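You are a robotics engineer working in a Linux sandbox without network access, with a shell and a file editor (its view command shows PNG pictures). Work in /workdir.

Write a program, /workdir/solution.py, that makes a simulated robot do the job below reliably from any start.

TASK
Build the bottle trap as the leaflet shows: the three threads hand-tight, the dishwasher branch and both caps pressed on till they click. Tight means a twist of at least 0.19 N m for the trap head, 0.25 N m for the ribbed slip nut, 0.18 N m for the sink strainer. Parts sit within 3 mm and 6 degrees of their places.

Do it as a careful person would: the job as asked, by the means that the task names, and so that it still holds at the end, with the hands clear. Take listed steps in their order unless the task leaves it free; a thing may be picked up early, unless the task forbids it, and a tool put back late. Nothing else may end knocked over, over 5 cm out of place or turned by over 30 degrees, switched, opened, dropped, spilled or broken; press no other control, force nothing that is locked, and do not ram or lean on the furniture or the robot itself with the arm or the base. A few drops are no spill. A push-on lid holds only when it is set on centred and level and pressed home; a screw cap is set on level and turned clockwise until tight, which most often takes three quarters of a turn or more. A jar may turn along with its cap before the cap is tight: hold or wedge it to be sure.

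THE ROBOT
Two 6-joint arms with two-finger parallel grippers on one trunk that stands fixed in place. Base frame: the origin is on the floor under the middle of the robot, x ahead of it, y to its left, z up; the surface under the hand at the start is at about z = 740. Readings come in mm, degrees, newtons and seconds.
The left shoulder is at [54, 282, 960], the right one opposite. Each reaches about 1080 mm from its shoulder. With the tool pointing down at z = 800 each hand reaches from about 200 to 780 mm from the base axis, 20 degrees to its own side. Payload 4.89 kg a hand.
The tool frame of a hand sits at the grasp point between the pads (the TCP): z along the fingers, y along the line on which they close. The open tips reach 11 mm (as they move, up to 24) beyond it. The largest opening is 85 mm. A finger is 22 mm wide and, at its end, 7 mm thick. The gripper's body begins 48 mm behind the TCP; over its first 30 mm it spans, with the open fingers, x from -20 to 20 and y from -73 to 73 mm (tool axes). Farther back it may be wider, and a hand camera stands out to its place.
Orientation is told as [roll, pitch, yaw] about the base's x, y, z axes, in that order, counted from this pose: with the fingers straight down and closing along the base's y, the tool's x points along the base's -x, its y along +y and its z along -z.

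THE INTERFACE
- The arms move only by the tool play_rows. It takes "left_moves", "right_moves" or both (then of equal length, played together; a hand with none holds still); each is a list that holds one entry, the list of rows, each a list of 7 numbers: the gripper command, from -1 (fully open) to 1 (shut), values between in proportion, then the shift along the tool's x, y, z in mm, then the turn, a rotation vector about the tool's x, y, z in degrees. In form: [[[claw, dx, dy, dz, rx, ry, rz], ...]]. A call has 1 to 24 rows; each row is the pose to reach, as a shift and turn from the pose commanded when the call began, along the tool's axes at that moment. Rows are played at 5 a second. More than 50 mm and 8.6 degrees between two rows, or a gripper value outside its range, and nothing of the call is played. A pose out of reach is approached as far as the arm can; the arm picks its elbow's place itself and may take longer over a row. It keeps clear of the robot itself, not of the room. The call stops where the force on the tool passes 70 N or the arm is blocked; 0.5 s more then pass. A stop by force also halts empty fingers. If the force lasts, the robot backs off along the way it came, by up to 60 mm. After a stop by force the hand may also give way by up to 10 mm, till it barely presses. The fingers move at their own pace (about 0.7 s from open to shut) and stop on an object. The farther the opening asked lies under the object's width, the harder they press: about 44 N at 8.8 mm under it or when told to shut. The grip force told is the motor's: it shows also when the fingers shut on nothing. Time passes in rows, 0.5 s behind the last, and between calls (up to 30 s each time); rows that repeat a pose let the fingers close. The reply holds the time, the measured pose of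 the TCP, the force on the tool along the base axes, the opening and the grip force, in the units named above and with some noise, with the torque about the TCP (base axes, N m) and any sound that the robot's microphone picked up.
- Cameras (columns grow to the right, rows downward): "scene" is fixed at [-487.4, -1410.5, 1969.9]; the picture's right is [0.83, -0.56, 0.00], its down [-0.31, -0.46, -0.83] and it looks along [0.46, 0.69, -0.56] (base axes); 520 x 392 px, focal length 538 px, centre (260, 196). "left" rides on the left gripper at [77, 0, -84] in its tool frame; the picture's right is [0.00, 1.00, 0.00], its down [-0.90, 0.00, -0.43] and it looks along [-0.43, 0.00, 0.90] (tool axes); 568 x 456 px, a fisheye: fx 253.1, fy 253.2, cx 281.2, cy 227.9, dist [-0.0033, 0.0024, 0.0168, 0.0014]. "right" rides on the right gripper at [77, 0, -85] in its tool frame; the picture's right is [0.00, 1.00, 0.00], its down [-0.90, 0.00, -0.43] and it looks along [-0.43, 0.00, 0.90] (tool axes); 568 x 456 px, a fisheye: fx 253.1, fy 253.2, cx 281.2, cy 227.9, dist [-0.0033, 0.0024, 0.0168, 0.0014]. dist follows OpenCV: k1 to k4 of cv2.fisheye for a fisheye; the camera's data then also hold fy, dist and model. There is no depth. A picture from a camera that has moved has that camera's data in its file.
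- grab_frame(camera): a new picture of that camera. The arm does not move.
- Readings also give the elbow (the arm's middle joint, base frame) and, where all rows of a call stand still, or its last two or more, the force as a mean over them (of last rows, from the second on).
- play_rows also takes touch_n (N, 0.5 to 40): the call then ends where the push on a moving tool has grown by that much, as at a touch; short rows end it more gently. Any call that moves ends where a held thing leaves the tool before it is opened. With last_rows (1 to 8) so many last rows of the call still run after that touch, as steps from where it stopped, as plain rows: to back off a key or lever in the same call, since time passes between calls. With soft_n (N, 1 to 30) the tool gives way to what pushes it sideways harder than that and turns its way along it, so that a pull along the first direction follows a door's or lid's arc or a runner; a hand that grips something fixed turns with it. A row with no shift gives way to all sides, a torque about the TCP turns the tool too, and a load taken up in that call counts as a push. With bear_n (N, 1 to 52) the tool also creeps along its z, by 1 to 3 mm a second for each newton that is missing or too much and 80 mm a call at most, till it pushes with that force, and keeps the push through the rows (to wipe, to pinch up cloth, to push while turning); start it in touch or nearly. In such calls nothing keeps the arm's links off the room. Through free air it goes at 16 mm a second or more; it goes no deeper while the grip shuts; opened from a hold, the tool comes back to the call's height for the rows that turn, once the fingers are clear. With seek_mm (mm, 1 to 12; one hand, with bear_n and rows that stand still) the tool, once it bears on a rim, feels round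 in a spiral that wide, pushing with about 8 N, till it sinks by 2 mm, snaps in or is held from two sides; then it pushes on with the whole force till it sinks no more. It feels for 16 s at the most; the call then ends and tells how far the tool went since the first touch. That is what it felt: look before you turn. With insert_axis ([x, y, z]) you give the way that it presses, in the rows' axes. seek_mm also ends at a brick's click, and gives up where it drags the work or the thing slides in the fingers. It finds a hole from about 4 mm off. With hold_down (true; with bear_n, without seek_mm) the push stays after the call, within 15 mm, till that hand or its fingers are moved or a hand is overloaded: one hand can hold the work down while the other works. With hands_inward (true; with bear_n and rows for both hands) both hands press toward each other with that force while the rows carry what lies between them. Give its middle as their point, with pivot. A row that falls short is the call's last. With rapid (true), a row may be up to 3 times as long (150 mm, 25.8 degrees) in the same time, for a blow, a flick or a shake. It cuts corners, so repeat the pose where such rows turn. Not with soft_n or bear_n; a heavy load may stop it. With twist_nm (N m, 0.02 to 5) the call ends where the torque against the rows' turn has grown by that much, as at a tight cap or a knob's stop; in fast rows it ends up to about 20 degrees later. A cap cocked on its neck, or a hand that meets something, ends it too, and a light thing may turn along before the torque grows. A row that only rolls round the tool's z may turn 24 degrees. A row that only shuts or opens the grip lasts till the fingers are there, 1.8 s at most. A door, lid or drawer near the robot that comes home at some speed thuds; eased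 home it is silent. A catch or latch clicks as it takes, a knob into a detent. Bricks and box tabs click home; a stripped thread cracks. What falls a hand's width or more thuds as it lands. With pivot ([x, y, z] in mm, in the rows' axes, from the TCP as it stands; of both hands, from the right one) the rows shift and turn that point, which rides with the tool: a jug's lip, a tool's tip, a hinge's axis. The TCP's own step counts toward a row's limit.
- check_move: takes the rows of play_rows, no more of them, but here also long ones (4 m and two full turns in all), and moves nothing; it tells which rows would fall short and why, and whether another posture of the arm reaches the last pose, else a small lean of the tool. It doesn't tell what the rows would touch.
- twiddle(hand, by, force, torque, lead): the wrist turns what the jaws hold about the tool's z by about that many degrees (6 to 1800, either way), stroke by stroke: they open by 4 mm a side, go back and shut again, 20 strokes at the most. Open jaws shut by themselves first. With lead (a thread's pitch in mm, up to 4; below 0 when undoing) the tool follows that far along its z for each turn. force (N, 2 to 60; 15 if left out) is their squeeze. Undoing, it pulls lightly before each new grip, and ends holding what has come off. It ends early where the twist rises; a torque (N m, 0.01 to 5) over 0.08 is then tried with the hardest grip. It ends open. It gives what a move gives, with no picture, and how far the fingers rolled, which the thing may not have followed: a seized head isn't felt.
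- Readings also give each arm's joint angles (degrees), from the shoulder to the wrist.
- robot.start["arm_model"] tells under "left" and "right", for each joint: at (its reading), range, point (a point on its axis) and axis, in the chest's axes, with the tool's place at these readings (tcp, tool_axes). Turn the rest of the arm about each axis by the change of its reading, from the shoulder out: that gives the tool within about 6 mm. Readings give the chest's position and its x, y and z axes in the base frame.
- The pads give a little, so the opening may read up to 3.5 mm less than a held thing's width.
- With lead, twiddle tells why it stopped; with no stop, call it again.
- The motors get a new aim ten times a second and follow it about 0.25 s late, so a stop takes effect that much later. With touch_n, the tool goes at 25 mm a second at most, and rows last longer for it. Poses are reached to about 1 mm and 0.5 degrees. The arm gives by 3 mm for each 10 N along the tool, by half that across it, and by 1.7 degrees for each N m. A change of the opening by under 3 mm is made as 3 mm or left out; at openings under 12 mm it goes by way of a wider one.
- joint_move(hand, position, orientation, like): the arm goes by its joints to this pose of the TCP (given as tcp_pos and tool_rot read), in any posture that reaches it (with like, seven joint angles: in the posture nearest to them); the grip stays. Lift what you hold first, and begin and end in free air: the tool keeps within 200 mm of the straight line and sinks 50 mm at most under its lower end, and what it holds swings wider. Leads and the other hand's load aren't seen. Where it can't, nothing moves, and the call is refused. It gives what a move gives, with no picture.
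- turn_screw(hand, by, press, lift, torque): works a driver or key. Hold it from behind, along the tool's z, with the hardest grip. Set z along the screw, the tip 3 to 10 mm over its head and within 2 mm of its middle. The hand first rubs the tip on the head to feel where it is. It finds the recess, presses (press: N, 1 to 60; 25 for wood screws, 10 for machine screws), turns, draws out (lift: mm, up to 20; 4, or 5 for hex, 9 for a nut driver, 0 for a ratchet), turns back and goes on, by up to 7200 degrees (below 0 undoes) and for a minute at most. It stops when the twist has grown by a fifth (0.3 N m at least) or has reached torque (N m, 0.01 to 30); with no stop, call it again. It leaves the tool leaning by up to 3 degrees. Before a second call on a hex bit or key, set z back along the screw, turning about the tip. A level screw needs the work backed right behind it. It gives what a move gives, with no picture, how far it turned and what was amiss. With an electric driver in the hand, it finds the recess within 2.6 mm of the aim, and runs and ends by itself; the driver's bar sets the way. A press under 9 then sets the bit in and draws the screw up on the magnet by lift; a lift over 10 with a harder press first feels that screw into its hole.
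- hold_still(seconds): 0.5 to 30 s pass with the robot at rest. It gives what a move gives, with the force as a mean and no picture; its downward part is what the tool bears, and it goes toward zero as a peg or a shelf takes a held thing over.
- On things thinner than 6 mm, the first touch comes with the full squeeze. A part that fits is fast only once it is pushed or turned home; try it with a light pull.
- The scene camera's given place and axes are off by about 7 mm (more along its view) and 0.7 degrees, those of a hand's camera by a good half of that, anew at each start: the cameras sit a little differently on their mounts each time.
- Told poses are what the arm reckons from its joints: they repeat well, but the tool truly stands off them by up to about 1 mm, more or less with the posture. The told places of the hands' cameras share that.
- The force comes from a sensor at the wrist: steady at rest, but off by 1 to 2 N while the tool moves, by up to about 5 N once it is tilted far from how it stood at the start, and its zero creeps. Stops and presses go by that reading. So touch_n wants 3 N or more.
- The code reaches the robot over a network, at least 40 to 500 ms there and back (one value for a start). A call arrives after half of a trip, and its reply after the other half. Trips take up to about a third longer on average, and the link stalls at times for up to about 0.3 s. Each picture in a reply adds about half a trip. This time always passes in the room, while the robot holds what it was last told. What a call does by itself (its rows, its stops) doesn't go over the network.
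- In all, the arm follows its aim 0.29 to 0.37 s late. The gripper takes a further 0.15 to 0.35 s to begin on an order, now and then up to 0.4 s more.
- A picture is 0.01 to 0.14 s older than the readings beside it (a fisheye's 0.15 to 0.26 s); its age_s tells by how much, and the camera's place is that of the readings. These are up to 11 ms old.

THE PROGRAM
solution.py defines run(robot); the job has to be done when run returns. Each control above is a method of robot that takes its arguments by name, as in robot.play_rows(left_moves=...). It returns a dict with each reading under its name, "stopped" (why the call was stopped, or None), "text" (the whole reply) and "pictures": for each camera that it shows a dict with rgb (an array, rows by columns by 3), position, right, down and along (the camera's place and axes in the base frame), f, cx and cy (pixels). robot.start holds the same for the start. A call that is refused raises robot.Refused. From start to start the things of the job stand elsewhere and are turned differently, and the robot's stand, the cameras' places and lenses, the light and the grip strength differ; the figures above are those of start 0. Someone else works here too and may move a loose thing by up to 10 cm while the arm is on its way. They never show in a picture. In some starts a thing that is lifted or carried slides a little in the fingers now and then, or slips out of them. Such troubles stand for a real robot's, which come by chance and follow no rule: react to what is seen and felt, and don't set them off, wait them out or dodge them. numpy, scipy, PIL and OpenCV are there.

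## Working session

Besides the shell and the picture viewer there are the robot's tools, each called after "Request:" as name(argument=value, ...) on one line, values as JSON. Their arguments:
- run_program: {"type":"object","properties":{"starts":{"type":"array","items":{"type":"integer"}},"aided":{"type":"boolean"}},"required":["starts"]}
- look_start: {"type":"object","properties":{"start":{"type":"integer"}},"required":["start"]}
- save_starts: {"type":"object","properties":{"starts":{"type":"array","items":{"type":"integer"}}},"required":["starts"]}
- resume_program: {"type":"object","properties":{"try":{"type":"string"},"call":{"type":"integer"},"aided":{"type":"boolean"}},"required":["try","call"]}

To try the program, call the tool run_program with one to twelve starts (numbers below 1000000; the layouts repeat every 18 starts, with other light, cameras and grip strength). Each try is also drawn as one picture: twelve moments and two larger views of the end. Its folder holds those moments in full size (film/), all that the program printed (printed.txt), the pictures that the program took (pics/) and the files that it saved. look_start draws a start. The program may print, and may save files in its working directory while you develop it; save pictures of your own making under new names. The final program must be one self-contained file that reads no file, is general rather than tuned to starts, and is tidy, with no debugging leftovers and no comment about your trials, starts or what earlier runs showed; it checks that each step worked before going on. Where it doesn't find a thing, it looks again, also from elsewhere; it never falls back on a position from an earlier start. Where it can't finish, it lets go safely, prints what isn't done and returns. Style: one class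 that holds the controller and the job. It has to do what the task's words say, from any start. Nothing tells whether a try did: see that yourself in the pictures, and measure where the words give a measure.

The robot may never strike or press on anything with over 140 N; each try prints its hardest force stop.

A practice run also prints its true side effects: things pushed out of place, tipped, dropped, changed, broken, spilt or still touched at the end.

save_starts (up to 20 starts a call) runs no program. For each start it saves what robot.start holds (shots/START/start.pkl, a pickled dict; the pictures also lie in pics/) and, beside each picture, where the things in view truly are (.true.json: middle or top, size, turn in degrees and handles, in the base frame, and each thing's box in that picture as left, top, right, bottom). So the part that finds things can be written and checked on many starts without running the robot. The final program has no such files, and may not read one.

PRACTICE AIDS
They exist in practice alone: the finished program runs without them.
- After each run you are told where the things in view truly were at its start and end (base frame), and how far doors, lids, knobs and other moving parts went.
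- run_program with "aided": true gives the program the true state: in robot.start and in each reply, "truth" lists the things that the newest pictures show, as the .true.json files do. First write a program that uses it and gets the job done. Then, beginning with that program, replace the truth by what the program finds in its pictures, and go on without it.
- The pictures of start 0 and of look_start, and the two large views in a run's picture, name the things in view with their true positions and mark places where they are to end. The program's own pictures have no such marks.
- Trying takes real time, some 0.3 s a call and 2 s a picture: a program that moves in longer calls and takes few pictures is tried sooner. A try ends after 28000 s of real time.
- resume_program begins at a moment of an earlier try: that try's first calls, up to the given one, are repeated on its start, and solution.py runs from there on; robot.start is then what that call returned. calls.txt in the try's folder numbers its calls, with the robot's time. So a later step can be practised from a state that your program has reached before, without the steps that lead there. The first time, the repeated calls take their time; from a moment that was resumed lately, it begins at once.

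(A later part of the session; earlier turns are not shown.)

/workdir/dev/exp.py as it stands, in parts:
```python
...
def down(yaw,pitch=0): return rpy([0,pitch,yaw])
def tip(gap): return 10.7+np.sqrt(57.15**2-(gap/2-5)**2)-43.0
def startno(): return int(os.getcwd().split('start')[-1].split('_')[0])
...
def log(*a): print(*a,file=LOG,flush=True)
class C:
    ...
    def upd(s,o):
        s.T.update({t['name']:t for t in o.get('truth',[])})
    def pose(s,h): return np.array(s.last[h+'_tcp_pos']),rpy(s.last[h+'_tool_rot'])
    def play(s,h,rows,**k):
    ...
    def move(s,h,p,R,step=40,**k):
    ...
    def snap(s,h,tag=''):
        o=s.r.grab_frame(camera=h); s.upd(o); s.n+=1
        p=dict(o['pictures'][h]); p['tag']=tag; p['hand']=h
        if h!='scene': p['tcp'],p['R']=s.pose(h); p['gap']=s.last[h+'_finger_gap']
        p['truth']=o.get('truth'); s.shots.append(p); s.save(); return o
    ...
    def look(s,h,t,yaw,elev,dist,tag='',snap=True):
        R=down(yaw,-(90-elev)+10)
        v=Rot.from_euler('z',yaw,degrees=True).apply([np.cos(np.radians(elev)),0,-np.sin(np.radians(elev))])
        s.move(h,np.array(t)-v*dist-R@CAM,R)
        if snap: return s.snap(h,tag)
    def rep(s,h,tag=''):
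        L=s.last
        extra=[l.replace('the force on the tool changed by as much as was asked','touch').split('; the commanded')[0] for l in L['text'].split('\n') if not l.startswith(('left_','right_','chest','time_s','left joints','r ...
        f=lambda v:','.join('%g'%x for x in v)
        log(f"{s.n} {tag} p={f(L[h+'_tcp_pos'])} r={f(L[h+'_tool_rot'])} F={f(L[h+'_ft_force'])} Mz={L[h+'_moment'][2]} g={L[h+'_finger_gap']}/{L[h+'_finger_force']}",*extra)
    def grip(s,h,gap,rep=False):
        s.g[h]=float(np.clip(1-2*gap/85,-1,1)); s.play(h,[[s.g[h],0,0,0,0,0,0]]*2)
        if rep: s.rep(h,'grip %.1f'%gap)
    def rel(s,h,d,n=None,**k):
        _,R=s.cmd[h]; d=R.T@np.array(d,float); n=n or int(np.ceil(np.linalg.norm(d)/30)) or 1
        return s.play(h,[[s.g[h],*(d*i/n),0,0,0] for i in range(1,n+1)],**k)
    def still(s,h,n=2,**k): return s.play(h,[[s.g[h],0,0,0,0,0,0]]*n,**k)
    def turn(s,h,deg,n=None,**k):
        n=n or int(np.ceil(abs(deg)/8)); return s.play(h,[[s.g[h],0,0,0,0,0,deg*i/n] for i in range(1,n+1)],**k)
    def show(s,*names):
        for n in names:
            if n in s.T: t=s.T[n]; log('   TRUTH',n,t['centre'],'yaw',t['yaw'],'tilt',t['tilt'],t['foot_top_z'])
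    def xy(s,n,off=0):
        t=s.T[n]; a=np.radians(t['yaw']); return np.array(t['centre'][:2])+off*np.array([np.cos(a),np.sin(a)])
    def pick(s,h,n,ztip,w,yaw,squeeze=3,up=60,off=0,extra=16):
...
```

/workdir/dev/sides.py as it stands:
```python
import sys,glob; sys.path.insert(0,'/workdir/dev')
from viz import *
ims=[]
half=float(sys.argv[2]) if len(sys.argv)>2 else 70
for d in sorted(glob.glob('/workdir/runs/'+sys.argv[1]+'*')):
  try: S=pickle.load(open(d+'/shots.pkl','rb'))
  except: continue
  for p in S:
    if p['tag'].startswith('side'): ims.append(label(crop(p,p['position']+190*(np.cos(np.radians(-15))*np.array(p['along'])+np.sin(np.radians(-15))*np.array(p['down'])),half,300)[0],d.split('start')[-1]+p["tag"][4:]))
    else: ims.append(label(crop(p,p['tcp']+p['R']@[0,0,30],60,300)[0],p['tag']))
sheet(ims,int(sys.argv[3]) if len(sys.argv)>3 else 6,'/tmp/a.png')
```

Request:
run_program(starts=[14,32,50,68], aided=true)

```text
start 14: the program ran to its end; ended at 33 s after 18 calls; force stops 0; side effects: none; picture: runs/010_start14/film.png
truly, at the start (base frame, mm): catch cup middle [699.0, 122.0, 785.0], turned 156.0 degrees; bowl seal middle [495.0, 250.0, 763.0], turned -90.0 degrees; vent float middle [552.0, 164.0, 764.0], turned 35.0 degrees; dip tube middle [606.0, -375.0, 822.0], turned 21.0 degrees; slip washer middle [485.0, -140.0, 764.0], turned -90.0 degrees; strainer gasket middle [585.0, -300.0, 763.0], turned -90.0 degrees; strainer insert middle [685.0, -220.0, 770.0], turned -90.0 degrees; trap head middle [595.0, 248.0, 789.0], turned -90.0 degrees; vent cap middle [526.0, 337.0, 765.0], turned -159.0 degrees; ribbed slip nut middle [477.0, -234.0, 763.0], turned 79.0 degrees; dishwasher branch middle [498.0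, -49.0, 779.0], turned -63.0 degrees; spigot cap middle [676.0, -377.0, 750.0], turned 52.0 degrees; sink strainer middle [683.0, -121.0, 772.0], turned 95.0 degrees; trap bowl stand middle [635.0, 0.0, 791.0], turned -90.0 degrees; trap parts board middle [690.0, 0.0, 761.0], turned -90.0 degrees; yellow dish towel middle [820.0, -491.0, 769.0], its own corners [[933.0, -545.0, 746.0], [835.0, -499.0, 741.0], [741.0, -443.0, 741.0], [850.0, -430.0, 741.0]], 16% lying open
truly, at the end (base frame, mm): catch cup middle [699.0, 122.0, 785.0], turned 156.0 degrees; bowl seal middle [495.0, 251.0, 763.0], turned -92.0 degrees; vent float middle [552.0, 164.0, 764.0], turned 35.0 degrees; dip tube middle [606.0, -375.0, 822.0], turned 21.0 degrees; slip washer middle [485.0, -140.0, 764.0], turned -90.0 degrees; strainer gasket middle [585.0, -300.0, 763.0], turned -90.0 degrees; strainer insert middle [685.0, -220.0, 770.0], turned -90.0 degrees; trap head middle [595.0, 249.0, 789.0], turned -90.0 degrees; vent cap middle [526.0, 337.0, 765.0], turned -159.0 degrees; ribbed slip nut middle [477.0, -234.0, 763.0], turned 79.0 degrees; dishwasher branch middle [498.0, -49.0, 779.0], turned -63.0 degrees; spigot cap middle [676.0, -377.0, 750.0], turned 52.0 degrees; sink strainer middle [683.0, -121.0, 772.0], turned 95.0 degrees; trap bowl stand middle [635.0, 0.0, 791.0], turned -90.0 degrees; trap parts board middle [690.0, 0.0, 761.0], turned -90.0 degrees; orange t-shirt middle [809.0, 472.0, 772.0], its own corners (two of the hem, then the upper outer ends) [[805.0, 551.0, 741.0], [813.0, 479.0, 741.0], [711.0, 423.0, 741.0], [886.0, 527.0, 741.0]], the middle of its top edge [787.0, 388.0, 745.0], 20% lying open

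start 32: the program ran to its end; ended at 34 s after 20 calls; force stops 0; side effects: none; picture: runs/010_start32/film.png
truly, at the start (base frame, mm): catch cup middle [699.0, 122.0, 785.0], turned 156.0 degrees; bowl seal middle [495.0, 250.0, 763.0], turned -90.0 degrees; vent float middle [552.0, 164.0, 764.0], turned 35.0 degrees; dip tube middle [606.0, -375.0, 822.0], turned 21.0 degrees; slip washer middle [485.0, -140.0, 764.0], turned -90.0 degrees; strainer gasket middle [585.0, -300.0, 763.0], turned -90.0 degrees; strainer insert middle [685.0, -220.0, 770.0], turned -90.0 degrees; trap head middle [595.0, 249.0, 789.0], turned -90.0 degrees; vent cap middle [526.0, 337.0, 765.0], turned -159.0 degrees; ribbed slip nut middle [477.0, -234.0, 763.0], turned 79.0 degrees; dishwasher branch middle [498.0, -49.0, 779.0], turned -63.0 degrees; spigot cap middle [676.0, -377.0, 750.0], turned 52.0 degrees; sink strainer middle [683.0, -121.0, 772.0], turned 95.0 degrees; trap bowl stand middle [635.0, 0.0, 791.0], turned -90.0 degrees; trap parts board middle [690.0, 0.0, 761.0], turned -90.0 degrees; leaflet middle [839.0, 0.0, 885.0], turned -90.0 degrees
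truly, at the end (base frame, mm): catch cup middle [699.0, 122.0, 785.0], turned 156.0 degrees; bowl seal middle [495.0, 250.0, 763.0], turned -90.0 degrees; vent float middle [552.0, 164.0, 764.0], turned 35.0 degrees; dip tube middle [606.0, -375.0, 822.0], turned 21.0 degrees; slip washer middle [485.0, -140.0, 764.0], turned -90.0 degrees; strainer gasket middle [585.0, -300.0, 763.0], turned -90.0 degrees; strainer insert middle [685.0, -220.0, 770.0], turned -90.0 degrees; trap head middle [595.0, 249.0, 789.0], turned -90.0 degrees; vent cap middle [526.0, 337.0, 765.0], turned -159.0 degrees; ribbed slip nut middle [477.0, -234.0, 763.0], turned 79.0 degrees; dishwasher branch middle [498.0, -49.0, 779.0], turned -63.0 degrees; spigot cap middle [676.0, -377.0, 750.0], turned 52.0 degrees; sink strainer middle [683.0, -121.0, 772.0], turned 95.0 degrees; trap bowl stand middle [635.0, 0.0, 791.0], turned -90.0 degrees; trap parts board middle [690.0, 0.0, 761.0], turned -90.0 degrees; leaflet middle [839.0, 0.0, 885.0], turned -90.0 degrees

start 50: the program ran to its end; ended at 26 s after 14 calls; force stops 0; side effects: trap seal is still touched; picture: runs/010_start50/film.png
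truly, at the start (base frame, mm): catch cup middle [699.0, 122.0, 785.0], turned 156.0 degrees; bowl seal middle [495.0, 250.0, 763.0], turned -90.0 degrees; vent float middle [552.0, 164.0, 764.0], turned 35.0 degrees; dip tube middle [606.0, -375.0, 822.0], turned 21.0 degrees; slip washer middle [485.0, -140.0, 764.0], turned -90.0 degrees; strainer gasket middle [585.0, -300.0, 763.0], turned -90.0 degrees; strainer insert middle [685.0, -220.0, 770.0], turned -90.0 degrees; trap head middle [595.0, 249.0, 789.0], turned -90.0 degrees; vent cap middle [526.0, 337.0, 765.0], turned -159.0 degrees; ribbed slip nut middle [477.0, -234.0, 763.0], turned 79.0 degrees; dishwasher branch middle [498.0, -49.0, 779.0], turned -63.0 degrees; spigot cap middle [676.0, -377.0, 750.0], turned 52.0 degrees; sink strainer middle [683.0, -121.0, 772.0], turned 95.0 degrees; trap bowl stand middle [635.0, 0.0, 791.0], turned -90.0 degrees; trap parts board middle [690.0, 0.0, 761.0], turned -90.0 degrees; leaflet middle [839.0, 0.0, 885.0], turned -90.0 degrees
truly, at the end (base frame, mm): catch cup middle [699.0, 122.0, 785.0], turned 156.0 degrees; bowl seal middle [496.0, 250.0, 783.0], turned -90.0 degrees; vent float middle [552.0, 164.0, 764.0], turned 35.0 degrees; dip tube middle [606.0, -375.0, 822.0], turned 21.0 degrees; slip washer middle [485.0, -140.0, 764.0], turned -90.0 degrees; strainer gasket middle [585.0, -300.0, 763.0], turned -90.0 degrees; strainer insert middle [685.0, -220.0, 770.0], turned -90.0 degrees; trap head middle [595.0, 249.0, 789.0], turned -90.0 degrees; vent cap middle [526.0, 337.0, 765.0], turned -159.0 degrees; ribbed slip nut middle [477.0, -234.0, 763.0], turned 79.0 degrees; dishwasher branch middle [498.0, -49.0, 779.0], turned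 -63.0 degrees; spigot cap middle [676.0, -377.0, 750.0], turned 52.0 degrees; sink strainer middle [683.0, -121.0, 772.0], turned 95.0 degrees; trap bowl stand middle [635.0, 0.0, 791.0], turned -90.0 degrees; trap parts board middle [690.0, 0.0, 761.0], turned -90.0 degrees; leaflet middle [839.0, 0.0, 885.0], turned -90.0 degrees

start 68: the program ran to its end; ended at 28 s after 13 calls; force stops 0; side effects: none; picture: runs/010_start68/film.png
truly, at the start (base frame, mm): catch cup middle [699.0, 122.0, 785.0], turned 156.0 degrees; bowl seal middle [495.0, 250.0, 763.0], turned -90.0 degrees; vent float middle [552.0, 164.0, 764.0], turned 35.0 degrees; dip tube middle [606.0, -375.0, 822.0], turned 21.0 degrees; slip washer middle [485.0, -140.0, 764.0], turned -90.0 degrees; strainer gasket middle [585.0, -300.0, 763.0], turned -90.0 degrees; strainer insert middle [685.0, -220.0, 770.0], turned -90.0 degrees; trap head middle [595.0, 248.0, 789.0], turned -90.0 degrees; vent cap middle [526.0, 337.0, 765.0], turned -159.0 degrees; ribbed slip nut middle [477.0, -234.0, 763.0], turned 79.0 degrees; dishwasher branch middle [498.0, -49.0, 779.0], turned -63.0 degrees; spigot cap middle [676.0, -377.0, 750.0], turned 52.0 degrees; sink strainer middle [683.0, -121.0, 772.0], turned 95.0 degrees; trap bowl stand middle [635.0, 0.0, 791.0], turned -90.0 degrees; trap parts board middle [690.0, 0.0, 761.0], turned -90.0 degrees; yellow dish towel middle [820.0, -491.0, 769.0], its own corners [[933.0, -545.0, 746.0], [835.0, -499.0, 741.0], [741.0, -443.0, 741.0], [850.0, -430.0, 741.0]], 16% lying open
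truly, at the end (base frame, mm): catch cup middle [699.0, 122.0, 785.0], turned 156.0 degrees; bowl seal middle [496.0, 249.0, 763.0], turned -90.0 degrees; vent float middle [552.0, 164.0, 764.0], turned 35.0 degrees; dip tube middle [606.0, -375.0, 822.0], turned 21.0 degrees; slip washer middle [485.0, -140.0, 764.0], turned -90.0 degrees; strainer gasket middle [585.0, -300.0, 763.0], turned -90.0 degrees; strainer insert middle [685.0, -220.0, 770.0], turned -90.0 degrees; trap head middle [595.0, 248.0, 789.0], turned -90.0 degrees; vent cap middle [525.0, 337.0, 765.0], turned -159.0 degrees; ribbed slip nut middle [477.0, -234.0, 763.0], turned 79.0 degrees; dishwasher branch middle [498.0, -49.0, 779.0], turned -63.0 degrees; spigot cap middle [676.0, -377.0, 750.0], turned 52.0 degrees; sink strainer middle [683.0, -121.0, 772.0], turned 95.0 degrees; trap bowl stand middle [635.0, 0.0, 791.0], turned -90.0 degrees; trap parts board middle [690.0, 0.0, 761.0], turned -90.0 degrees; leaflet middle [838.0, 0.0, 885.0], turned -90.0 degrees
```

```bash
cd /workdir; for d in runs/010_*; do echo $d; cut -c1-150 $d/log.txt | sed 's/r=[^ ]* //; s/Mz=[^ ]* //'; done; python dev/sides.py 010 45
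```

```text
runs/010_start14
5 boss p=494.7,249.9,788.6 F=0,-0.3,0 g=14.0/0.2 stopped in row 16 (left hand): touch
boss top 763.7850063468445
8 down p=516.5,250.5,789.3 F=-0.5,0.6,0 g=14.0/0.0
9 grip 0.0 p=516.6,250.2,790.1 F=-1.1,-0.2,2.4 g=0.0/31.9
   TRUTH bowl seal [495.0, 251.0, 763.0] yaw -92.0 tilt 0 [760.0, 766.0]
11 up p=516.6,250.5,790.9 F=-0.7,0.4,-0.7 g=0.0/34.0 stopped in row 1 (left hand): the held thing left the tool
   TRUTH bowl seal [495.0, 251.0, 763.0] yaw -92.0 tilt 0 [760.0, 766.0]
12 up p=516.1,250.5,793.6 F=-0.7,0.5,-1.2 g=0.0/34.8
   TRUTH bowl seal [495.0, 251.0, 763.0] yaw -92.0 tilt 0 [760.0, 766.0]
13 up p=516.9,250.1,808.8 F=-0.4,0.2,-0.2 g=0.0/35.0
   TRUTH bowl seal [495.0, 251.0, 763.0] yaw -92.0 tilt 0 [760.0, 766.0]
15 wait p=516.7,250.1,808.6 F=-0.1,-0.2,-0.5 g=0.0/34.3
   TRUTH bowl seal [495.0, 251.0, 763.0] yaw -92.0 tilt 0 [760.0, 766.0]
17 moved p=516.3,250.5,809.1 F=-0.1,0.1,-0.2 g=0.0/34.2
   TRUTH bowl seal [495.0, 251.0, 763.0] yaw -92.0 tilt 0 [760.0, 766.0]
runs/010_start32
5 boss p=495.1,249.4,788.5 F=0.1,-1,0.3 g=14.3/0.1 stopped in row 16 (left hand): touch
boss top 763.6850063468445
7 down p=495.2,249.6,789.2 F=0.8,-0.3,-0.1 g=14.3/0.1
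8 grip 18.0 p=495.2,249.6,789.2 F=0.6,-0.4,0 g=18.4/0.0
   TRUTH bowl seal [495.0, 250.0, 763.0] yaw -90.0 tilt 0 [760.0, 766.0]
9 grip 22.0 p=495.2,249.6,789.2 F=1,-0.5,-0.1 g=22.4/0.0
   TRUTH bowl seal [495.0, 250.0, 763.0] yaw -90.0 tilt 0 [760.0, 766.0]
10 grip 26.0 p=495.2,249.6,789.6 F=0.6,0.3,1.1 g=25.9/0.0
   TRUTH bowl seal [495.0, 250.0, 763.0] yaw -90.0 tilt 0 [760.0, 766.0]
11 grip 30.0 p=495.1,249.6,789.7 F=0,-0.2,3 g=30.5/0.5
   TRUTH bowl seal [495.0, 250.0, 763.0] yaw -90.0 tilt 0 [760.0, 766.0]
   TRUTH bowl seal [495.0, 250.0, 763.0] yaw -90.0 tilt 0 [760.0, 766.0]
13 up p=495.1,249.5,790.5 F=0.4,-0.4,-0.4 g=30.0/0.1
   TRUTH bowl seal [495.0, 250.0, 763.0] yaw -90.0 tilt 0 [760.0, 766.0]
14 up p=495.2,249.5,793.7 F=0.7,-0.1,-0.2 g=30.5/0.0
   TRUTH bowl seal [495.0, 250.0, 763.0] yaw -90.0 tilt 0 [760.0, 766.0]
15 up p=494.9,249.5,808.8 F=-0.1,-0.3,-0.7 g=30.5/0.1
   TRUTH bowl seal [495.0, 250.0, 763.0] yaw -90.0 tilt 0 [760.0, 766.0]
17 wait p=495.1,249.5,808.7 F=0.2,-0.2,-0.7 g=30.5/0.0
   TRUTH bowl seal [495.0, 250.0, 763.0] yaw -90.0 tilt 0 [760.0, 766.0]
19 moved p=495.5,249.9,809.3 F=0.2,-0.3,0 g=30.0/0.1
   TRUTH bowl seal [495.0, 250.0, 763.0] yaw -90.0 tilt 0 [760.0, 766.0]
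runs/010_start50
5 grip 49.3 p=495.1,249.8,776.4 F=0.5,0.3,0.2 g=49.5/0.7
   TRUTH bowl seal [496.0, 250.0, 765.0] yaw -90.0 tilt 0 [762.0, 768.0]
7 up p=495.1,249.9,778.3 F=0,0.5,0.3 g=49.5/0.6
   TRUTH bowl seal [496.0, 250.0, 767.0] yaw -90.0 tilt 0 [764.0, 770.0]
8 up p=495.1,249.8,781.5 F=-0.2,0.3,-0.1 g=49.5/0.8
   TRUTH bowl seal [496.0, 250.0, 770.0] yaw -90.0 tilt 0 [767.0, 773.0]
9 up p=495.2,249.8,796.5 F=0.1,0,0.4 g=49.5/0.8
   TRUTH bowl seal [496.0, 250.0, 785.0] yaw -90.0 tilt 0 [782.0, 788.0]
11 wait p=495.1,249.9,796.3 F=0,0.3,0.2 g=49.5/0.4
   TRUTH bowl seal [496.0, 250.0, 785.0] yaw -90.0 tilt 0 [781.0, 788.0]
13 moved p=495.3,249.8,796 F=0.2,-0.2,0.5 g=49.5/1.0
   TRUTH bowl seal [496.0, 250.0, 782.0] yaw -90.0 tilt 0 [779.0, 786.0]
runs/010_start68
5 grip 46.0 p=495.5,249.7,776 F=0.7,0.1,0.6 g=50.0/13.0
   TRUTH bowl seal [495.0, 250.0, 764.0] yaw -90.0 tilt 0 [761.0, 767.0]
7 up p=495.1,249.7,836.5 F=-0.3,0.1,0 g=45.2/0.0 stopped in row 1 (left hand): the held thing left the tool
   TRUTH bowl seal [497.0, 249.0, 764.0] yaw -90.0 tilt 4 [759.0, 769.0]
10 wait p=495.3,249.7,796.3 F=0.7,-0.3,1.7 g=45.2/0.2
   TRUTH bowl seal [496.0, 249.0, 763.0] yaw -90.0 tilt 0 [760.0, 766.0]
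12 moved p=495.3,249.8,796.2 F=1,-0.2,0.2 g=45.2/0.0
   TRUTH bowl seal [496.0, 249.0, 763.0] yaw -90.0 tilt 0 [760.0, 766.0]
```

View /tmp/a.png

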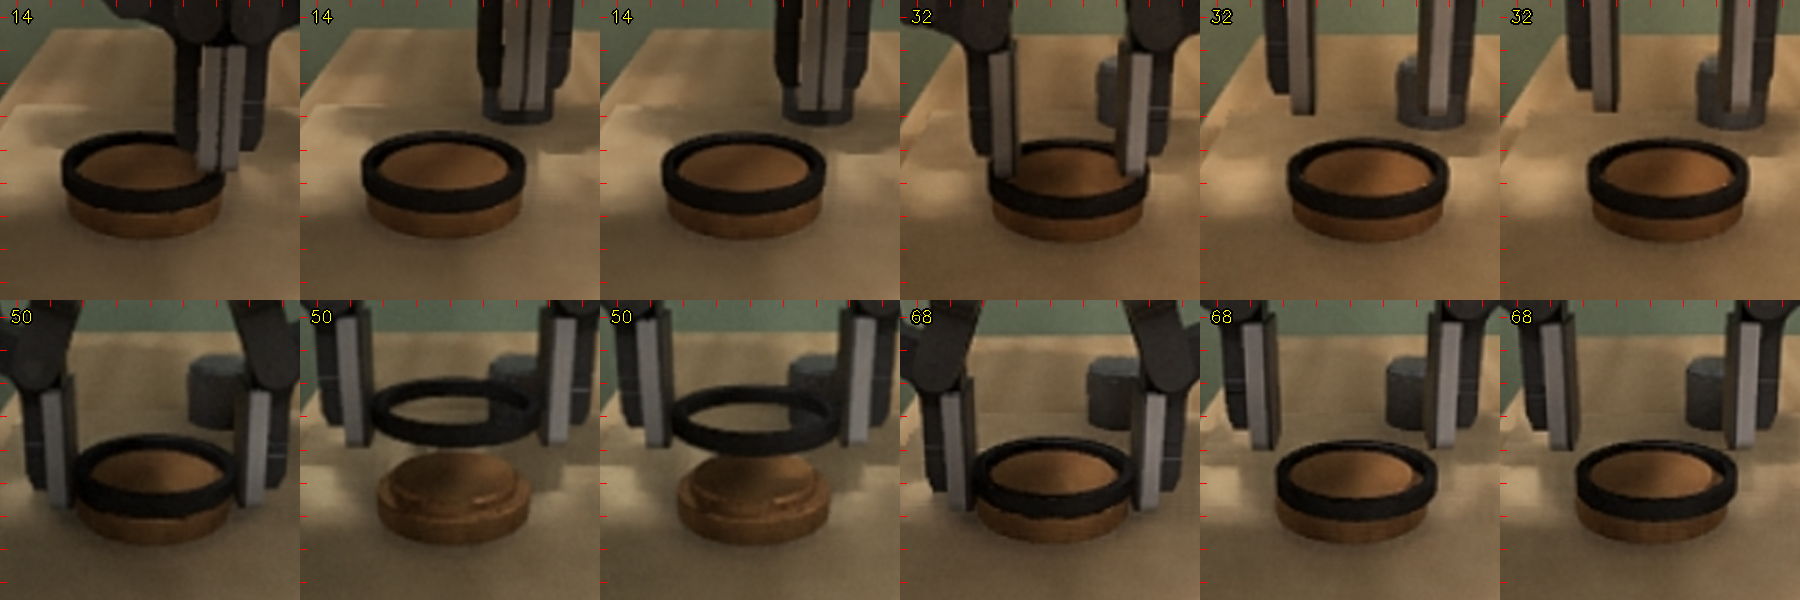

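```bash
cd /workdir; cat > solution.py <<'E'
import sys,time; sys.path.insert(0,'/workdir/dev')
from exp import *
def run(robot):
    c=C(robot); h='left'; o='right'; t0=time.time(); k=startno()//18
    S=c.xy('trap bowl stand')
    c.move(h,[650,122,950],down(0))
    z=c.pick(h,'catch cup',818-9,42,90,up=100)
    c.move(h,[*S,z+85],down(0))
    c.rel(h,[0,0,-85],n=20,touch_n=4)
    c.grip(h,60); c.rel(h,[0,0,60]); c.show('catch cup')
    c.look(o,[*S,838],90,15,190,snap=False)
    z=c.pick(h,'bowl seal',754,50,90,squeeze=[1,0.7,1.3,1][k],up=100)
    off=np.array([[0,0],[1.3,0],[0,1.3],[1.8,1.8]][k])
    c.move(h,[*(S+off),z+100],down(90),step=20); c.rep(h,'above'); c.show('bowl seal')
    if c.T['bowl seal']['centre'][2]<800: return
    c.move(h,[*(S+off),831+tip(50)],down(90),step=2); c.rep(h,'seal on'); c.show('bowl seal'); c.snap(o,'side')
    c.grip(h,62); c.show('bowl seal'); c.snap(o,'side')
    if c.T['bowl seal']['centre'][2]>833.5:
        for y in (90,0):
            c.move(h,[*S,820+tip(50)],down(y)); c.grip(h,48,True); c.grip(h,62); c.show('bowl seal'); c.snap(o,'side')
    c.rel(h,[0,0,60]); c.show('bowl seal','catch cup')
    if c.T['bowl seal']['centre'][2]>833.5: return
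    c.rel(o,[0,-100,100])
    z=c.pick(h,'trap head',826-11,40,90,squeeze=10,up=110,off=-31.5)
    y0=[90,150,30,90][k]
    c.move(h,[*S,z+95],down(y0))
    c.rel(h,[0,0,-45],n=20,touch_n=5); c.rep(h,'head on'); log('head base z',c.pose(h)[0][2]-z+752)
    tot=0
    for i in range(16):
        y=c.last[h+'_tool_rot'][2]
        if y<-85:
            p=c.pose(h)[0]; c.grip(h,56); c.turn(h,-240,n=12); c.move(h,[*S,p[2]],c.cmd[h][1]); c.grip(h,30); y=c.last[h+'_tool_rot'][2]
        r=c.turn(h,60,bear_n=10,twist_nm=0.1); tot+=y-c.last[h+'_tool_rot'][2]; c.rep(h,'turn %d'%tot)
        if r['stopped']: break
    c.still(h); c.rep(h); c.show('trap head','trap bowl stand','bowl seal')
    for i in range(12):
        r=c.turn(h,4); c.rep(h,'more')
        if c.last[h+'_moment'][2]>0.45: break
    c.grip(h,70,True); c.show('trap head','trap bowl stand','bowl seal')
    log('real',time.time()-t0)
E
```

```text
(no output)
```

Request:
run_program(starts=[14,32,50,68], aided=true)

```text
start 14: the program ran to its end; ended at 46 s after 23 calls; force stops 0; side effects: none; picture: runs/011_start14/film.png
truly, at the start (base frame, mm): catch cup middle [699.0, 122.0, 785.0], turned 156.0 degrees; bowl seal middle [495.0, 250.0, 763.0], turned -90.0 degrees; vent float middle [552.0, 164.0, 764.0], turned 35.0 degrees; dip tube middle [606.0, -375.0, 822.0], turned 21.0 degrees; slip washer middle [485.0, -140.0, 764.0], turned -90.0 degrees; strainer gasket middle [585.0, -300.0, 763.0], turned -90.0 degrees; strainer insert middle [685.0, -220.0, 770.0], turned -90.0 degrees; trap head middle [595.0, 248.0, 789.0], turned -90.0 degrees; vent cap middle [526.0, 337.0, 765.0], turned -159.0 degrees; ribbed slip nut middle [477.0, -234.0, 763.0], turned 79.0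 degrees; dishwasher branch middle [498.0, -49.0, 779.0], turned -63.0 degrees; spigot cap middle [676.0, -377.0, 750.0], turned 52.0 degrees; sink strainer middle [683.0, -121.0, 772.0], turned 95.0 degrees; trap bowl stand middle [635.0, 0.0, 791.0], turned -90.0 degrees; trap parts board middle [690.0, 0.0, 761.0], turned -90.0 degrees; yellow dish towel middle [820.0, -491.0, 769.0], its own corners [[933.0, -545.0, 746.0], [835.0, -499.0, 741.0], [741.0, -443.0, 741.0], [850.0, -430.0, 741.0]], 16% lying open
truly, at the end (base frame, mm): catch cup middle [635.0, 0.0, 807.0], turned 66.0 degrees; bowl seal middle [495.0, 250.0, 763.0], turned -90.0 degrees; vent float middle [552.0, 164.0, 764.0], turned 35.0 degrees; dip tube middle [606.0, -375.0, 822.0], turned 21.0 degrees; slip washer middle [485.0, -140.0, 764.0], turned -90.0 degrees; strainer gasket middle [585.0, -300.0, 763.0], turned -90.0 degrees; strainer insert middle [685.0, -220.0, 770.0], turned -90.0 degrees; trap head middle [595.0, 248.0, 789.0], turned -90.0 degrees; vent cap middle [526.0, 337.0, 765.0], turned -159.0 degrees; ribbed slip nut middle [477.0, -234.0, 763.0], turned 79.0 degrees; dishwasher branch middle [498.0, -49.0, 779.0], turned -63.0 degrees; spigot cap middle [676.0, -377.0, 750.0], turned 52.0 degrees; sink strainer middle [683.0, -121.0, 772.0], turned 95.0 degrees; trap bowl stand middle [635.0, 0.0, 791.0], turned -90.0 degrees; trap parts board middle [690.0, 0.0, 761.0], turned -90.0 degrees; leaflet middle [839.0, 0.0, 885.0], turned -90.0 degrees

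start 32: the program ran to its end; ended at 150 s after 81 calls; force stops 0; side effects: none; picture: runs/011_start32/film.png
truly, at the start (base frame, mm): catch cup middle [699.0, 122.0, 785.0], turned 156.0 degrees; bowl seal middle [495.0, 250.0, 763.0], turned -90.0 degrees; vent float middle [552.0, 164.0, 764.0], turned 35.0 degrees; dip tube middle [606.0, -375.0, 822.0], turned 21.0 degrees; slip washer middle [485.0, -140.0, 764.0], turned -90.0 degrees; strainer gasket middle [585.0, -300.0, 763.0], turned -90.0 degrees; strainer insert middle [685.0, -220.0, 770.0], turned -90.0 degrees; trap head middle [595.0, 249.0, 789.0], turned -90.0 degrees; vent cap middle [526.0, 337.0, 765.0], turned -159.0 degrees; ribbed slip nut middle [477.0, -234.0, 763.0], turned 79.0 degrees; dishwasher branch middle [498.0, -49.0, 779.0], turned -63.0 degrees; spigot cap middle [676.0, -377.0, 750.0], turned 52.0 degrees; sink strainer middle [683.0, -121.0, 772.0], turned 95.0 degrees; trap bowl stand middle [635.0, 0.0, 791.0], turned -90.0 degrees; trap parts board middle [690.0, 0.0, 761.0], turned -90.0 degrees; leaflet middle [839.0, 0.0, 885.0], turned -90.0 degrees
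truly, at the end (base frame, mm): catch cup middle [635.0, -1.0, 807.0], turned 67.0 degrees; bowl seal middle [635.0, 0.0, 833.0], turned -91.0 degrees; vent float middle [552.0, 164.0, 764.0], turned 35.0 degrees; dip tube middle [606.0, -375.0, 822.0], turned 21.0 degrees; slip washer middle [485.0, -140.0, 764.0], turned -90.0 degrees; strainer gasket middle [585.0, -300.0, 763.0], turned -90.0 degrees; strainer insert middle [685.0, -220.0, 770.0], turned -90.0 degrees; trap head middle [658.0, 22.0, 857.0], turned 44.0 degrees; vent cap middle [526.0, 337.0, 765.0], turned -159.0 degrees; ribbed slip nut middle [477.0, -234.0, 763.0], turned 79.0 degrees; dishwasher branch middle [498.0, -49.0, 779.0], turned -63.0 degrees; spigot cap middle [676.0, -377.0, 750.0], turned 52.0 degrees; sink strainer middle [683.0, -121.0, 772.0], turned 95.0 degrees; trap bowl stand middle [635.0, 0.0, 791.0], turned -90.0 degrees; trap parts board middle [690.0, 0.0, 761.0], turned -90.0 degrees; leaflet middle [839.0, 0.0, 885.0], turned -90.0 degrees

start 50: the program ran to its end; ended at 47 s after 23 calls; force stops 0; side effects: none; picture: runs/011_start50/film.png
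truly, at the start (base frame, mm): catch cup middle [699.0, 122.0, 785.0], turned 156.0 degrees; bowl seal middle [495.0, 250.0, 763.0], turned -90.0 degrees; vent float middle [552.0, 164.0, 764.0], turned 35.0 degrees; dip tube middle [606.0, -375.0, 822.0], turned 21.0 degrees; slip washer middle [485.0, -140.0, 764.0], turned -90.0 degrees; strainer gasket middle [585.0, -300.0, 763.0], turned -90.0 degrees; strainer insert middle [685.0, -220.0, 770.0], turned -90.0 degrees; trap head middle [595.0, 249.0, 789.0], turned -90.0 degrees; vent cap middle [526.0, 337.0, 765.0], turned -159.0 degrees; ribbed slip nut middle [477.0, -234.0, 763.0], turned 79.0 degrees; dishwasher branch middle [498.0, -49.0, 779.0], turned -63.0 degrees; spigot cap middle [676.0, -377.0, 750.0], turned 52.0 degrees; sink strainer middle [683.0, -121.0, 772.0], turned 95.0 degrees; trap bowl stand middle [635.0, 0.0, 791.0], turned -90.0 degrees; trap parts board middle [690.0, 0.0, 761.0], turned -90.0 degrees; leaflet middle [839.0, 0.0, 885.0], turned -90.0 degrees
truly, at the end (base frame, mm): catch cup middle [636.0, 0.0, 807.0], turned 66.0 degrees; bowl seal middle [500.0, 250.0, 764.0], turned -90.0 degrees; vent float middle [552.0, 164.0, 764.0], turned 35.0 degrees; dip tube middle [606.0, -375.0, 822.0], turned 21.0 degrees; slip washer middle [485.0, -140.0, 764.0], turned -90.0 degrees; strainer gasket middle [585.0, -300.0, 763.0], turned -90.0 degrees; strainer insert middle [685.0, -220.0, 770.0], turned -90.0 degrees; trap head middle [595.0, 249.0, 789.0], turned -90.0 degrees; vent cap middle [526.0, 337.0, 765.0], turned -159.0 degrees; ribbed slip nut middle [477.0, -234.0, 763.0], turned 79.0 degrees; dishwasher branch middle [498.0, -49.0, 779.0], turned -63.0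 degrees; spigot cap middle [676.0, -377.0, 750.0], turned 52.0 degrees; sink strainer middle [683.0, -121.0, 772.0], turned 95.0 degrees; trap bowl stand middle [635.0, 0.0, 791.0], turned -90.0 degrees; trap parts board middle [690.0, 0.0, 761.0], turned -90.0 degrees; leaflet middle [839.0, 0.0, 885.0], turned -90.0 degrees

start 68: the program ran to its end; ended at 52 s after 24 calls; force stops 0; side effects: none; picture: runs/011_start68/film.png
truly, at the start (base frame, mm): catch cup middle [699.0, 122.0, 785.0], turned 156.0 degrees; bowl seal middle [495.0, 250.0, 763.0], turned -90.0 degrees; vent float middle [552.0, 164.0, 764.0], turned 35.0 degrees; dip tube middle [606.0, -375.0, 822.0], turned 21.0 degrees; slip washer middle [485.0, -140.0, 764.0], turned -90.0 degrees; strainer gasket middle [585.0, -300.0, 763.0], turned -90.0 degrees; strainer insert middle [685.0, -220.0, 770.0], turned -90.0 degrees; trap head middle [595.0, 248.0, 789.0], turned -90.0 degrees; vent cap middle [526.0, 337.0, 765.0], turned -159.0 degrees; ribbed slip nut middle [477.0, -234.0, 763.0], turned 79.0 degrees; dishwasher branch middle [498.0, -49.0, 779.0], turned -63.0 degrees; spigot cap middle [676.0, -377.0, 750.0], turned 52.0 degrees; sink strainer middle [683.0, -121.0, 772.0], turned 95.0 degrees; trap bowl stand middle [635.0, 0.0, 791.0], turned -90.0 degrees; trap parts board middle [690.0, 0.0, 761.0], turned -90.0 degrees; yellow dish towel middle [820.0, -491.0, 769.0], its own corners [[933.0, -545.0, 746.0], [835.0, -499.0, 741.0], [741.0, -443.0, 741.0], [850.0, -430.0, 741.0]], 16% lying open
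truly, at the end (base frame, mm): catch cup middle [636.0, 0.0, 807.0], turned 66.0 degrees; bowl seal middle [494.0, 250.0, 763.0], turned -90.0 degrees; vent float middle [552.0, 164.0, 764.0], turned 35.0 degrees; dip tube middle [606.0, -375.0, 822.0], turned 21.0 degrees; slip washer middle [485.0, -140.0, 764.0], turned -90.0 degrees; strainer gasket middle [585.0, -300.0, 763.0], turned -90.0 degrees; strainer insert middle [685.0, -220.0, 770.0], turned -90.0 degrees; trap head middle [595.0, 248.0, 789.0], turned -90.0 degrees; vent cap middle [526.0, 337.0, 765.0], turned -159.0 degrees; ribbed slip nut middle [477.0, -234.0, 763.0], turned 79.0 degrees; dishwasher branch middle [498.0, -49.0, 779.0], turned -63.0 degrees; spigot cap middle [676.0, -377.0, 750.0], turned 52.0 degrees; sink strainer middle [683.0, -121.0, 772.0], turned 95.0 degrees; trap bowl stand middle [635.0, 0.0, 791.0], turned -90.0 degrees; trap parts board middle [690.0, 0.0, 761.0], turned -90.0 degrees; leaflet middle [839.0, 0.0, 885.0], turned -90.0 degrees
```

```bash
cd /workdir; cat > dev/logs.sh <<'E'
for d in /workdir/runs/$1_*; do echo $d; cut -c1-170 $d/log.txt | sed 's/ (left hand)//; s/ (right hand)//; s/stopped in //' | tail -n +${2:-1}; done
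E
sh dev/logs.sh 011 5; python dev/sides.py 011 45
```

```text
/workdir/runs/011_start14
20 grip 49.0 p=496,250.4,775.6 r=-0.1,0,89.9 F=0,-0.1,0.1 Mz=0.0 g=50.0/3.2
21 lifted bowl seal p=495.7,250.4,787.4 r=-0.1,0,89.9 F=0.3,-0.2,-0.6 Mz=-0.01 g=48.8/0.8
   TRUTH bowl seal [495.0, 250.0, 773.0] yaw -90.0 tilt 2 [769.0, 776.0]
23 above p=634.9,-0.2,875.5 r=-0.1,0,89.9 F=-0.1,0.3,-0.3 Mz=0.0 g=48.8/0.2
   TRUTH bowl seal [495.0, 250.0, 763.0] yaw -90.0 tilt 0 [760.0, 766.0]
/workdir/runs/011_start32
20 grip 49.3 p=495.3,249.6,775.1 r=0.1,0,89.9 F=0.3,-0.4,-0.7 Mz=0.0 g=50.0/0.6
21 lifted bowl seal p=495.3,249.8,787.1 r=0.1,0,89.9 F=0.4,-0.2,-1 Mz=-0.04 g=50.0/0.1
   TRUTH bowl seal [495.0, 250.0, 775.0] yaw -90.0 tilt 0 [772.0, 778.0]
23 above p=636.1,-0.8,875 r=0.1,-0.1,89.9 F=0,0.1,-0.1 Mz=-0.03 g=50.0/0.1
   TRUTH bowl seal [636.0, 0.0, 863.0] yaw -90.0 tilt 0 [860.0, 866.0]
24 seal on p=636.4,-0.8,852.1 r=0.1,0,89.9 F=-0.4,-0.2,-0.3 Mz=0.01 g=50.0/0.4
   TRUTH bowl seal [636.0, 0.0, 839.0] yaw -90.0 tilt 3 [834.0, 844.0]
   TRUTH bowl seal [635.0, -1.0, 833.0] yaw -90.0 tilt 0 [830.0, 836.0]
   TRUTH bowl seal [635.0, -1.0, 833.0] yaw -90.0 tilt 0 [830.0, 836.0]
   TRUTH catch cup [635.0, 0.0, 807.0] yaw 67.0 tilt 0 [774.0, 840.0]
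35 grip 30.0 p=595.2,280,838.1 r=0.1,0,89.9 F=-0.4,0.1,0.1 Mz=0.01 g=40.8/31.2
36 lifted trap head p=595.2,279.9,850 r=0.1,-0.1,89.9 F=0.1,-0.3,-1.8 Mz=-0.04 g=40.8/31.6
   TRUTH trap head [595.0, 249.0, 801.0] yaw -90.0 tilt 0 [764.0, 838.0]
39 head on p=635.1,0.4,912 r=0.2,0.3,150 F=0.2,-0.3,-2.7 Mz=0.03 g=40.8/31.9 row 12: touch
head base z 825.9
40 turn 59 p=635,0.2,911.6 r=-0.1,0.2,90.1 F=-1.3,1,7 Mz=0.03 g=40.8/32.4
41 turn 119 p=635,0.2,911.1 r=-0.1,0.1,30.2 F=-1.7,1.6,9.7 Mz=0.04 g=40.8/31.8
42 turn 180 p=634.9,0.3,910.8 r=-0.1,0,-30 F=-0.5,3.4,7.5 Mz=0.05 g=40.8/32.5
43 turn 240 p=635.1,0.3,910.6 r=-0.1,-0.1,-90.2 F=0.1,3.4,9.9 Mz=0.03 g=40.8/31.6
48 turn 299 p=635.2,0.1,909.8 r=0.1,0,90.2 F=-2.1,0.8,10.2 Mz=-0.01 g=40.5/30.8
49 turn 360 p=635,-0,909.4 r=0,0,30.1 F=-1.5,1.1,10.1 Mz=0.02 g=40.5/31.2
50 turn 420 p=635,0.1,908.9 r=-0.1,-0.3,-29.9 F=-2.7,1.3,10.3 Mz=0.02 g=40.5/30.1
51 turn 480 p=635.3,0.2,908.9 r=-0.1,-0.2,-89.9 F=-2.5,1.2,9.6 Mz=0.01 g=40.5/30.0
56 turn 539 p=635.3,0.2,908.8 r=0,0.2,90.1 F=-2.3,1.5,11.8 Mz=0.0 g=40.8/32.0
57 turn 599 p=635.2,0.1,908.5 r=-0.1,0.1,30.1 F=-1.4,1.6,9.9 Mz=0.01 g=40.8/31.4
58 turn 659 p=635.1,0.2,908.2 r=0,-0.1,-29.9 F=-1.5,1.2,9.7 Mz=0.0 g=40.8/32.2
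59 turn 719 p=635.2,0.3,907.9 r=0,-0.1,-89.9 F=-1.9,1.7,9.7 Mz=0.0 g=40.8/32.2
64 turn 779 p=635.3,0.8,907.6 r=0.1,-0.1,90.1 F=-0.8,3.1,9.8 Mz=0.01 g=40.8/32.6
65 turn 839 p=635.6,0.2,907.2 r=0,-0.2,30.2 F=1.6,0.6,9 Mz=0.01 g=40.8/31.8
66 turn 899 p=635.6,-0.3,906.8 r=0,-0.2,-29.9 F=-0.3,0.5,8.8 Mz=0.02 g=40.8/31.9
67 turn 959 p=635.1,-0.2,906.4 r=0.3,-0.2,-89.9 F=-0.4,0.4,9.1 Mz=0.01 g=40.8/31.5
68  p=635.1,-0.2,906.4 r=0.3,-0.2,-90 F=-0.2,-0.1,8.9 Mz=0.01 g=40.8/31.4
   TRUTH trap head [634.0, 32.0, 858.0] yaw 92.0 tilt 0 [821.0, 895.0]
   TRUTH trap bowl stand [635.0, 0.0, 791.0] yaw -90.0 tilt 0 [752.0, 830.0]
   TRUTH bowl seal [635.0, 0.0, 833.0] yaw -91.0 tilt 0 [830.0, 836.0]
69 more p=635.1,-0.3,906.3 r=0.3,-0.1,-94.1 F=0.5,-0.1,9.5 Mz=0.0 g=40.8/31.4
70 more p=635,-0.3,906.3 r=0.3,0,-97.8 F=-0.6,0.3,8.9 Mz=0.02 g=40.8/31.6
71 more p=635,-0.3,906.3 r=0.3,0,-102.1 F=0.3,-0.4,9.4 Mz=0.0 g=40.8/31.3
72 more p=635,-0.3,906.3 r=0.3,0,-105.9 F=-0.2,0.3,9.1 Mz=0.01 g=40.8/31.9
73 more p=634.9,-0.2,906.2 r=0.3,0,-109.9 F=1.4,-0.8,9.7 Mz=0.03 g=40.8/31.9
74 more p=634.9,-0.2,906.2 r=0.3,0,-113.9 F=-2.6,1.1,9.7 Mz=0.02 g=40.8/31.6
75 more p=634.9,-0.2,906.2 r=0.3,0,-118 F=-2.6,1.7,9.4 Mz=0.02 g=40.8/32.0
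76 more p=634.9,-0.2,906.2 r=0.3,0,-121.7 F=-2,1.7,9.3 Mz=0.03 g=40.8/31.7
77 more p=634.9,-0.2,906.1 r=0.3,0,-125.9 F=-2.6,1.2,9.8 Mz=0.0 g=40.8/31.4
78 more p=634.8,-0.2,906.1 r=0.3,0,-130.2 F=-2.1,1,10 Mz=0.01 g=40.8/31.7
79 more p=634.8,-0.2,906.1 r=0.3,0.1,-133.8 F=-2.3,1.5,9.6 Mz=0.01 g=40.8/32.0
80 more p=634.8,-0.1,906.1 r=0.2,0.1,-138 F=-2.4,1.9,9.6 Mz=0.05 g=40.8/31.7
81 grip 70.0 p=634.8,-0.1,906.1 r=0.2,0.1,-138 F=0.2,0.4,-0.2 Mz=0.01 g=70.5/0.1
   TRUTH trap head [658.0, 22.0, 857.0] yaw 44.0 tilt 0 [820.0, 894.0]
   TRUTH trap bowl stand [635.0, 0.0, 791.0] yaw -90.0 tilt 0 [752.0, 830.0]
   TRUTH bowl seal [635.0, 0.0, 833.0] yaw -91.0 tilt 0 [830.0, 836.0]
real 182.88967847824097
/workdir/runs/011_start50
20 grip 48.7 p=495.4,250.2,775.4 r=0.3,0.1,89.9 F=-0.8,0.7,0.2 Mz=0.01 g=49.9/3.8
21 lifted bowl seal p=495.8,249.9,787.8 r=0.2,0.1,89.9 F=0,-0.2,-0.2 Mz=-0.01 g=48.8/0.5
   TRUTH bowl seal [496.0, 250.0, 772.0] yaw -90.0 tilt 5 [767.0, 777.0]
23 above p=635,1.1,875.7 r=0.1,0,89.9 F=-0.2,0.9,0.5 Mz=0.01 g=48.8/0.1
   TRUTH bowl seal [500.0, 250.0, 764.0] yaw -90.0 tilt 12 [755.0, 772.0]
/workdir/runs/011_start68
21 grip 49.0 p=495.2,250,775.3 r=0.1,0.1,89.6 F=-0.1,0,1.2 Mz=0.0 g=50.0/3.0
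22 lifted bowl seal p=495.2,250.2,787.3 r=0.1,0.1,89.6 F=0.1,0.1,0.2 Mz=-0.03 g=48.8/0.3
   TRUTH bowl seal [495.0, 250.0, 772.0] yaw -90.0 tilt 0 [769.0, 775.0]
24 above p=635.7,1.2,875.5 r=0.1,0.1,89.6 F=-0.1,-0.1,0.4 Mz=-0.01 g=48.8/0.1 heard: thud
   TRUTH bowl seal [494.0, 250.0, 763.0] yaw -90.0 tilt 0 [760.0, 766.0]
```

View /tmp/a.png

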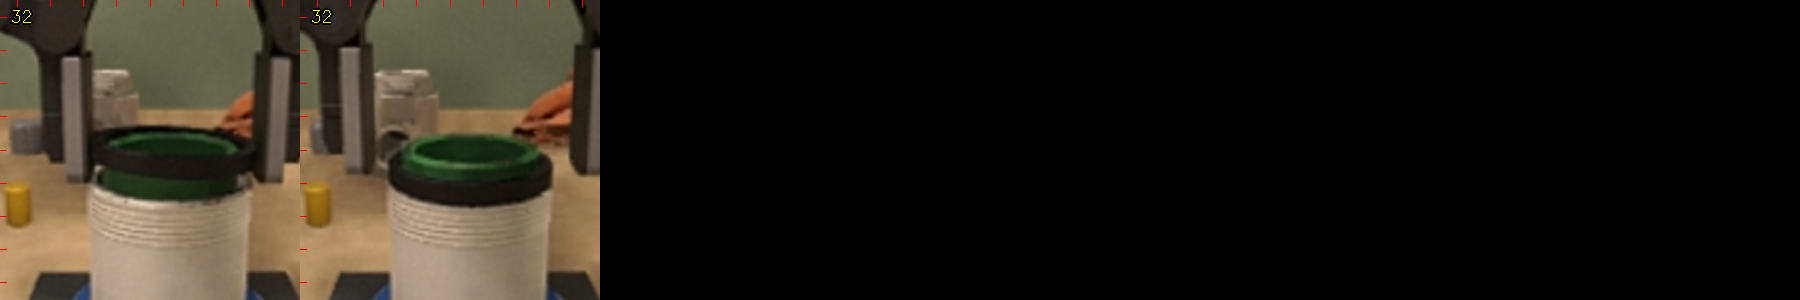

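```bash
cd /workdir; tail -4 runs/011_start32/calls.txt | cut -c1-200; cat > solution.py <<'E'
import sys,time; sys.path.insert(0,'/workdir/dev')
from exp import *
def run(robot):
    c=C(robot); h='left'; o='right'; t0=time.time()
    c.rep(h)
    for i in range(3):
        c.last=robot.twiddle(hand=h,by=720,force=30,torque=0.3,lead=2); c.upd(c.last); c.rep(h,'twiddle'); log(c.last['time_s']); c.show('trap head','trap bowl stand','bowl seal')
        if i==0: log(c.last['text'],list(c.last))
        if c.last['stopped']: break
    log('real',time.time()-t0)
E
```

```text
78 146.4 s play_rows
79 147.4 s play_rows
80 148.4 s play_rows
81 150.4 s play_rows
```

Request:
resume_program(try="runs/011_start32", call=81, aided=true)

```text
start 32: the program ran to its end; ended at 176 s after 1 calls; force stops 0; side effects: none; picture: runs/012_start32/film.png
truly, at the start (base frame, mm): catch cup middle [699.0, 122.0, 785.0], turned 156.0 degrees; bowl seal middle [495.0, 250.0, 763.0], turned -90.0 degrees; vent float middle [552.0, 164.0, 764.0], turned 35.0 degrees; dip tube middle [606.0, -375.0, 822.0], turned 21.0 degrees; slip washer middle [485.0, -140.0, 764.0], turned -90.0 degrees; strainer gasket middle [585.0, -300.0, 763.0], turned -90.0 degrees; strainer insert middle [685.0, -220.0, 770.0], turned -90.0 degrees; trap head middle [595.0, 249.0, 789.0], turned -90.0 degrees; vent cap middle [526.0, 337.0, 765.0], turned -159.0 degrees; ribbed slip nut middle [477.0, -234.0, 763.0], turned 79.0 degrees; dishwasher branch middle [498.0, -49.0, 779.0], turned -63.0 degrees; spigot cap middle [676.0, -377.0, 750.0], turned 52.0 degrees; sink strainer middle [683.0, -121.0, 772.0], turned 95.0 degrees; trap bowl stand middle [635.0, 0.0, 791.0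], turned -90.0 degrees; trap parts board middle [690.0, 0.0, 761.0], turned -90.0 degrees; leaflet middle [839.0, 0.0, 885.0], turned -90.0 degrees
truly, at the end (base frame, mm): catch cup middle [636.0, -1.0, 807.0], turned 64.0 degrees; bowl seal middle [635.0, 0.0, 833.0], turned -94.0 degrees; vent float middle [552.0, 164.0, 764.0], turned 35.0 degrees; dip tube middle [606.0, -375.0, 822.0], turned 21.0 degrees; slip washer middle [485.0, -140.0, 764.0], turned -90.0 degrees; strainer gasket middle [585.0, -300.0, 763.0], turned -90.0 degrees; strainer insert middle [685.0, -220.0, 770.0], turned -90.0 degrees; trap head middle [663.0, -15.0, 857.0], turned -28.0 degrees; vent cap middle [526.0, 337.0, 765.0], turned -159.0 degrees; ribbed slip nut middle [477.0, -234.0, 763.0], turned 79.0 degrees; dishwasher branch middle [498.0, -49.0, 779.0], turned -63.0 degrees; spigot cap middle [676.0, -377.0, 750.0], turned 52.0 degrees; sink strainer middle [683.0, -121.0, 772.0], turned 95.0 degrees; trap bowl stand middle [635.0, 0.0, 791.0], turned -93.0 degrees; trap parts board middle [690.0, 0.0, 761.0], turned -90.0 degrees; leaflet middle [839.0, 0.0, 885.0], turned -90.0 degrees
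```

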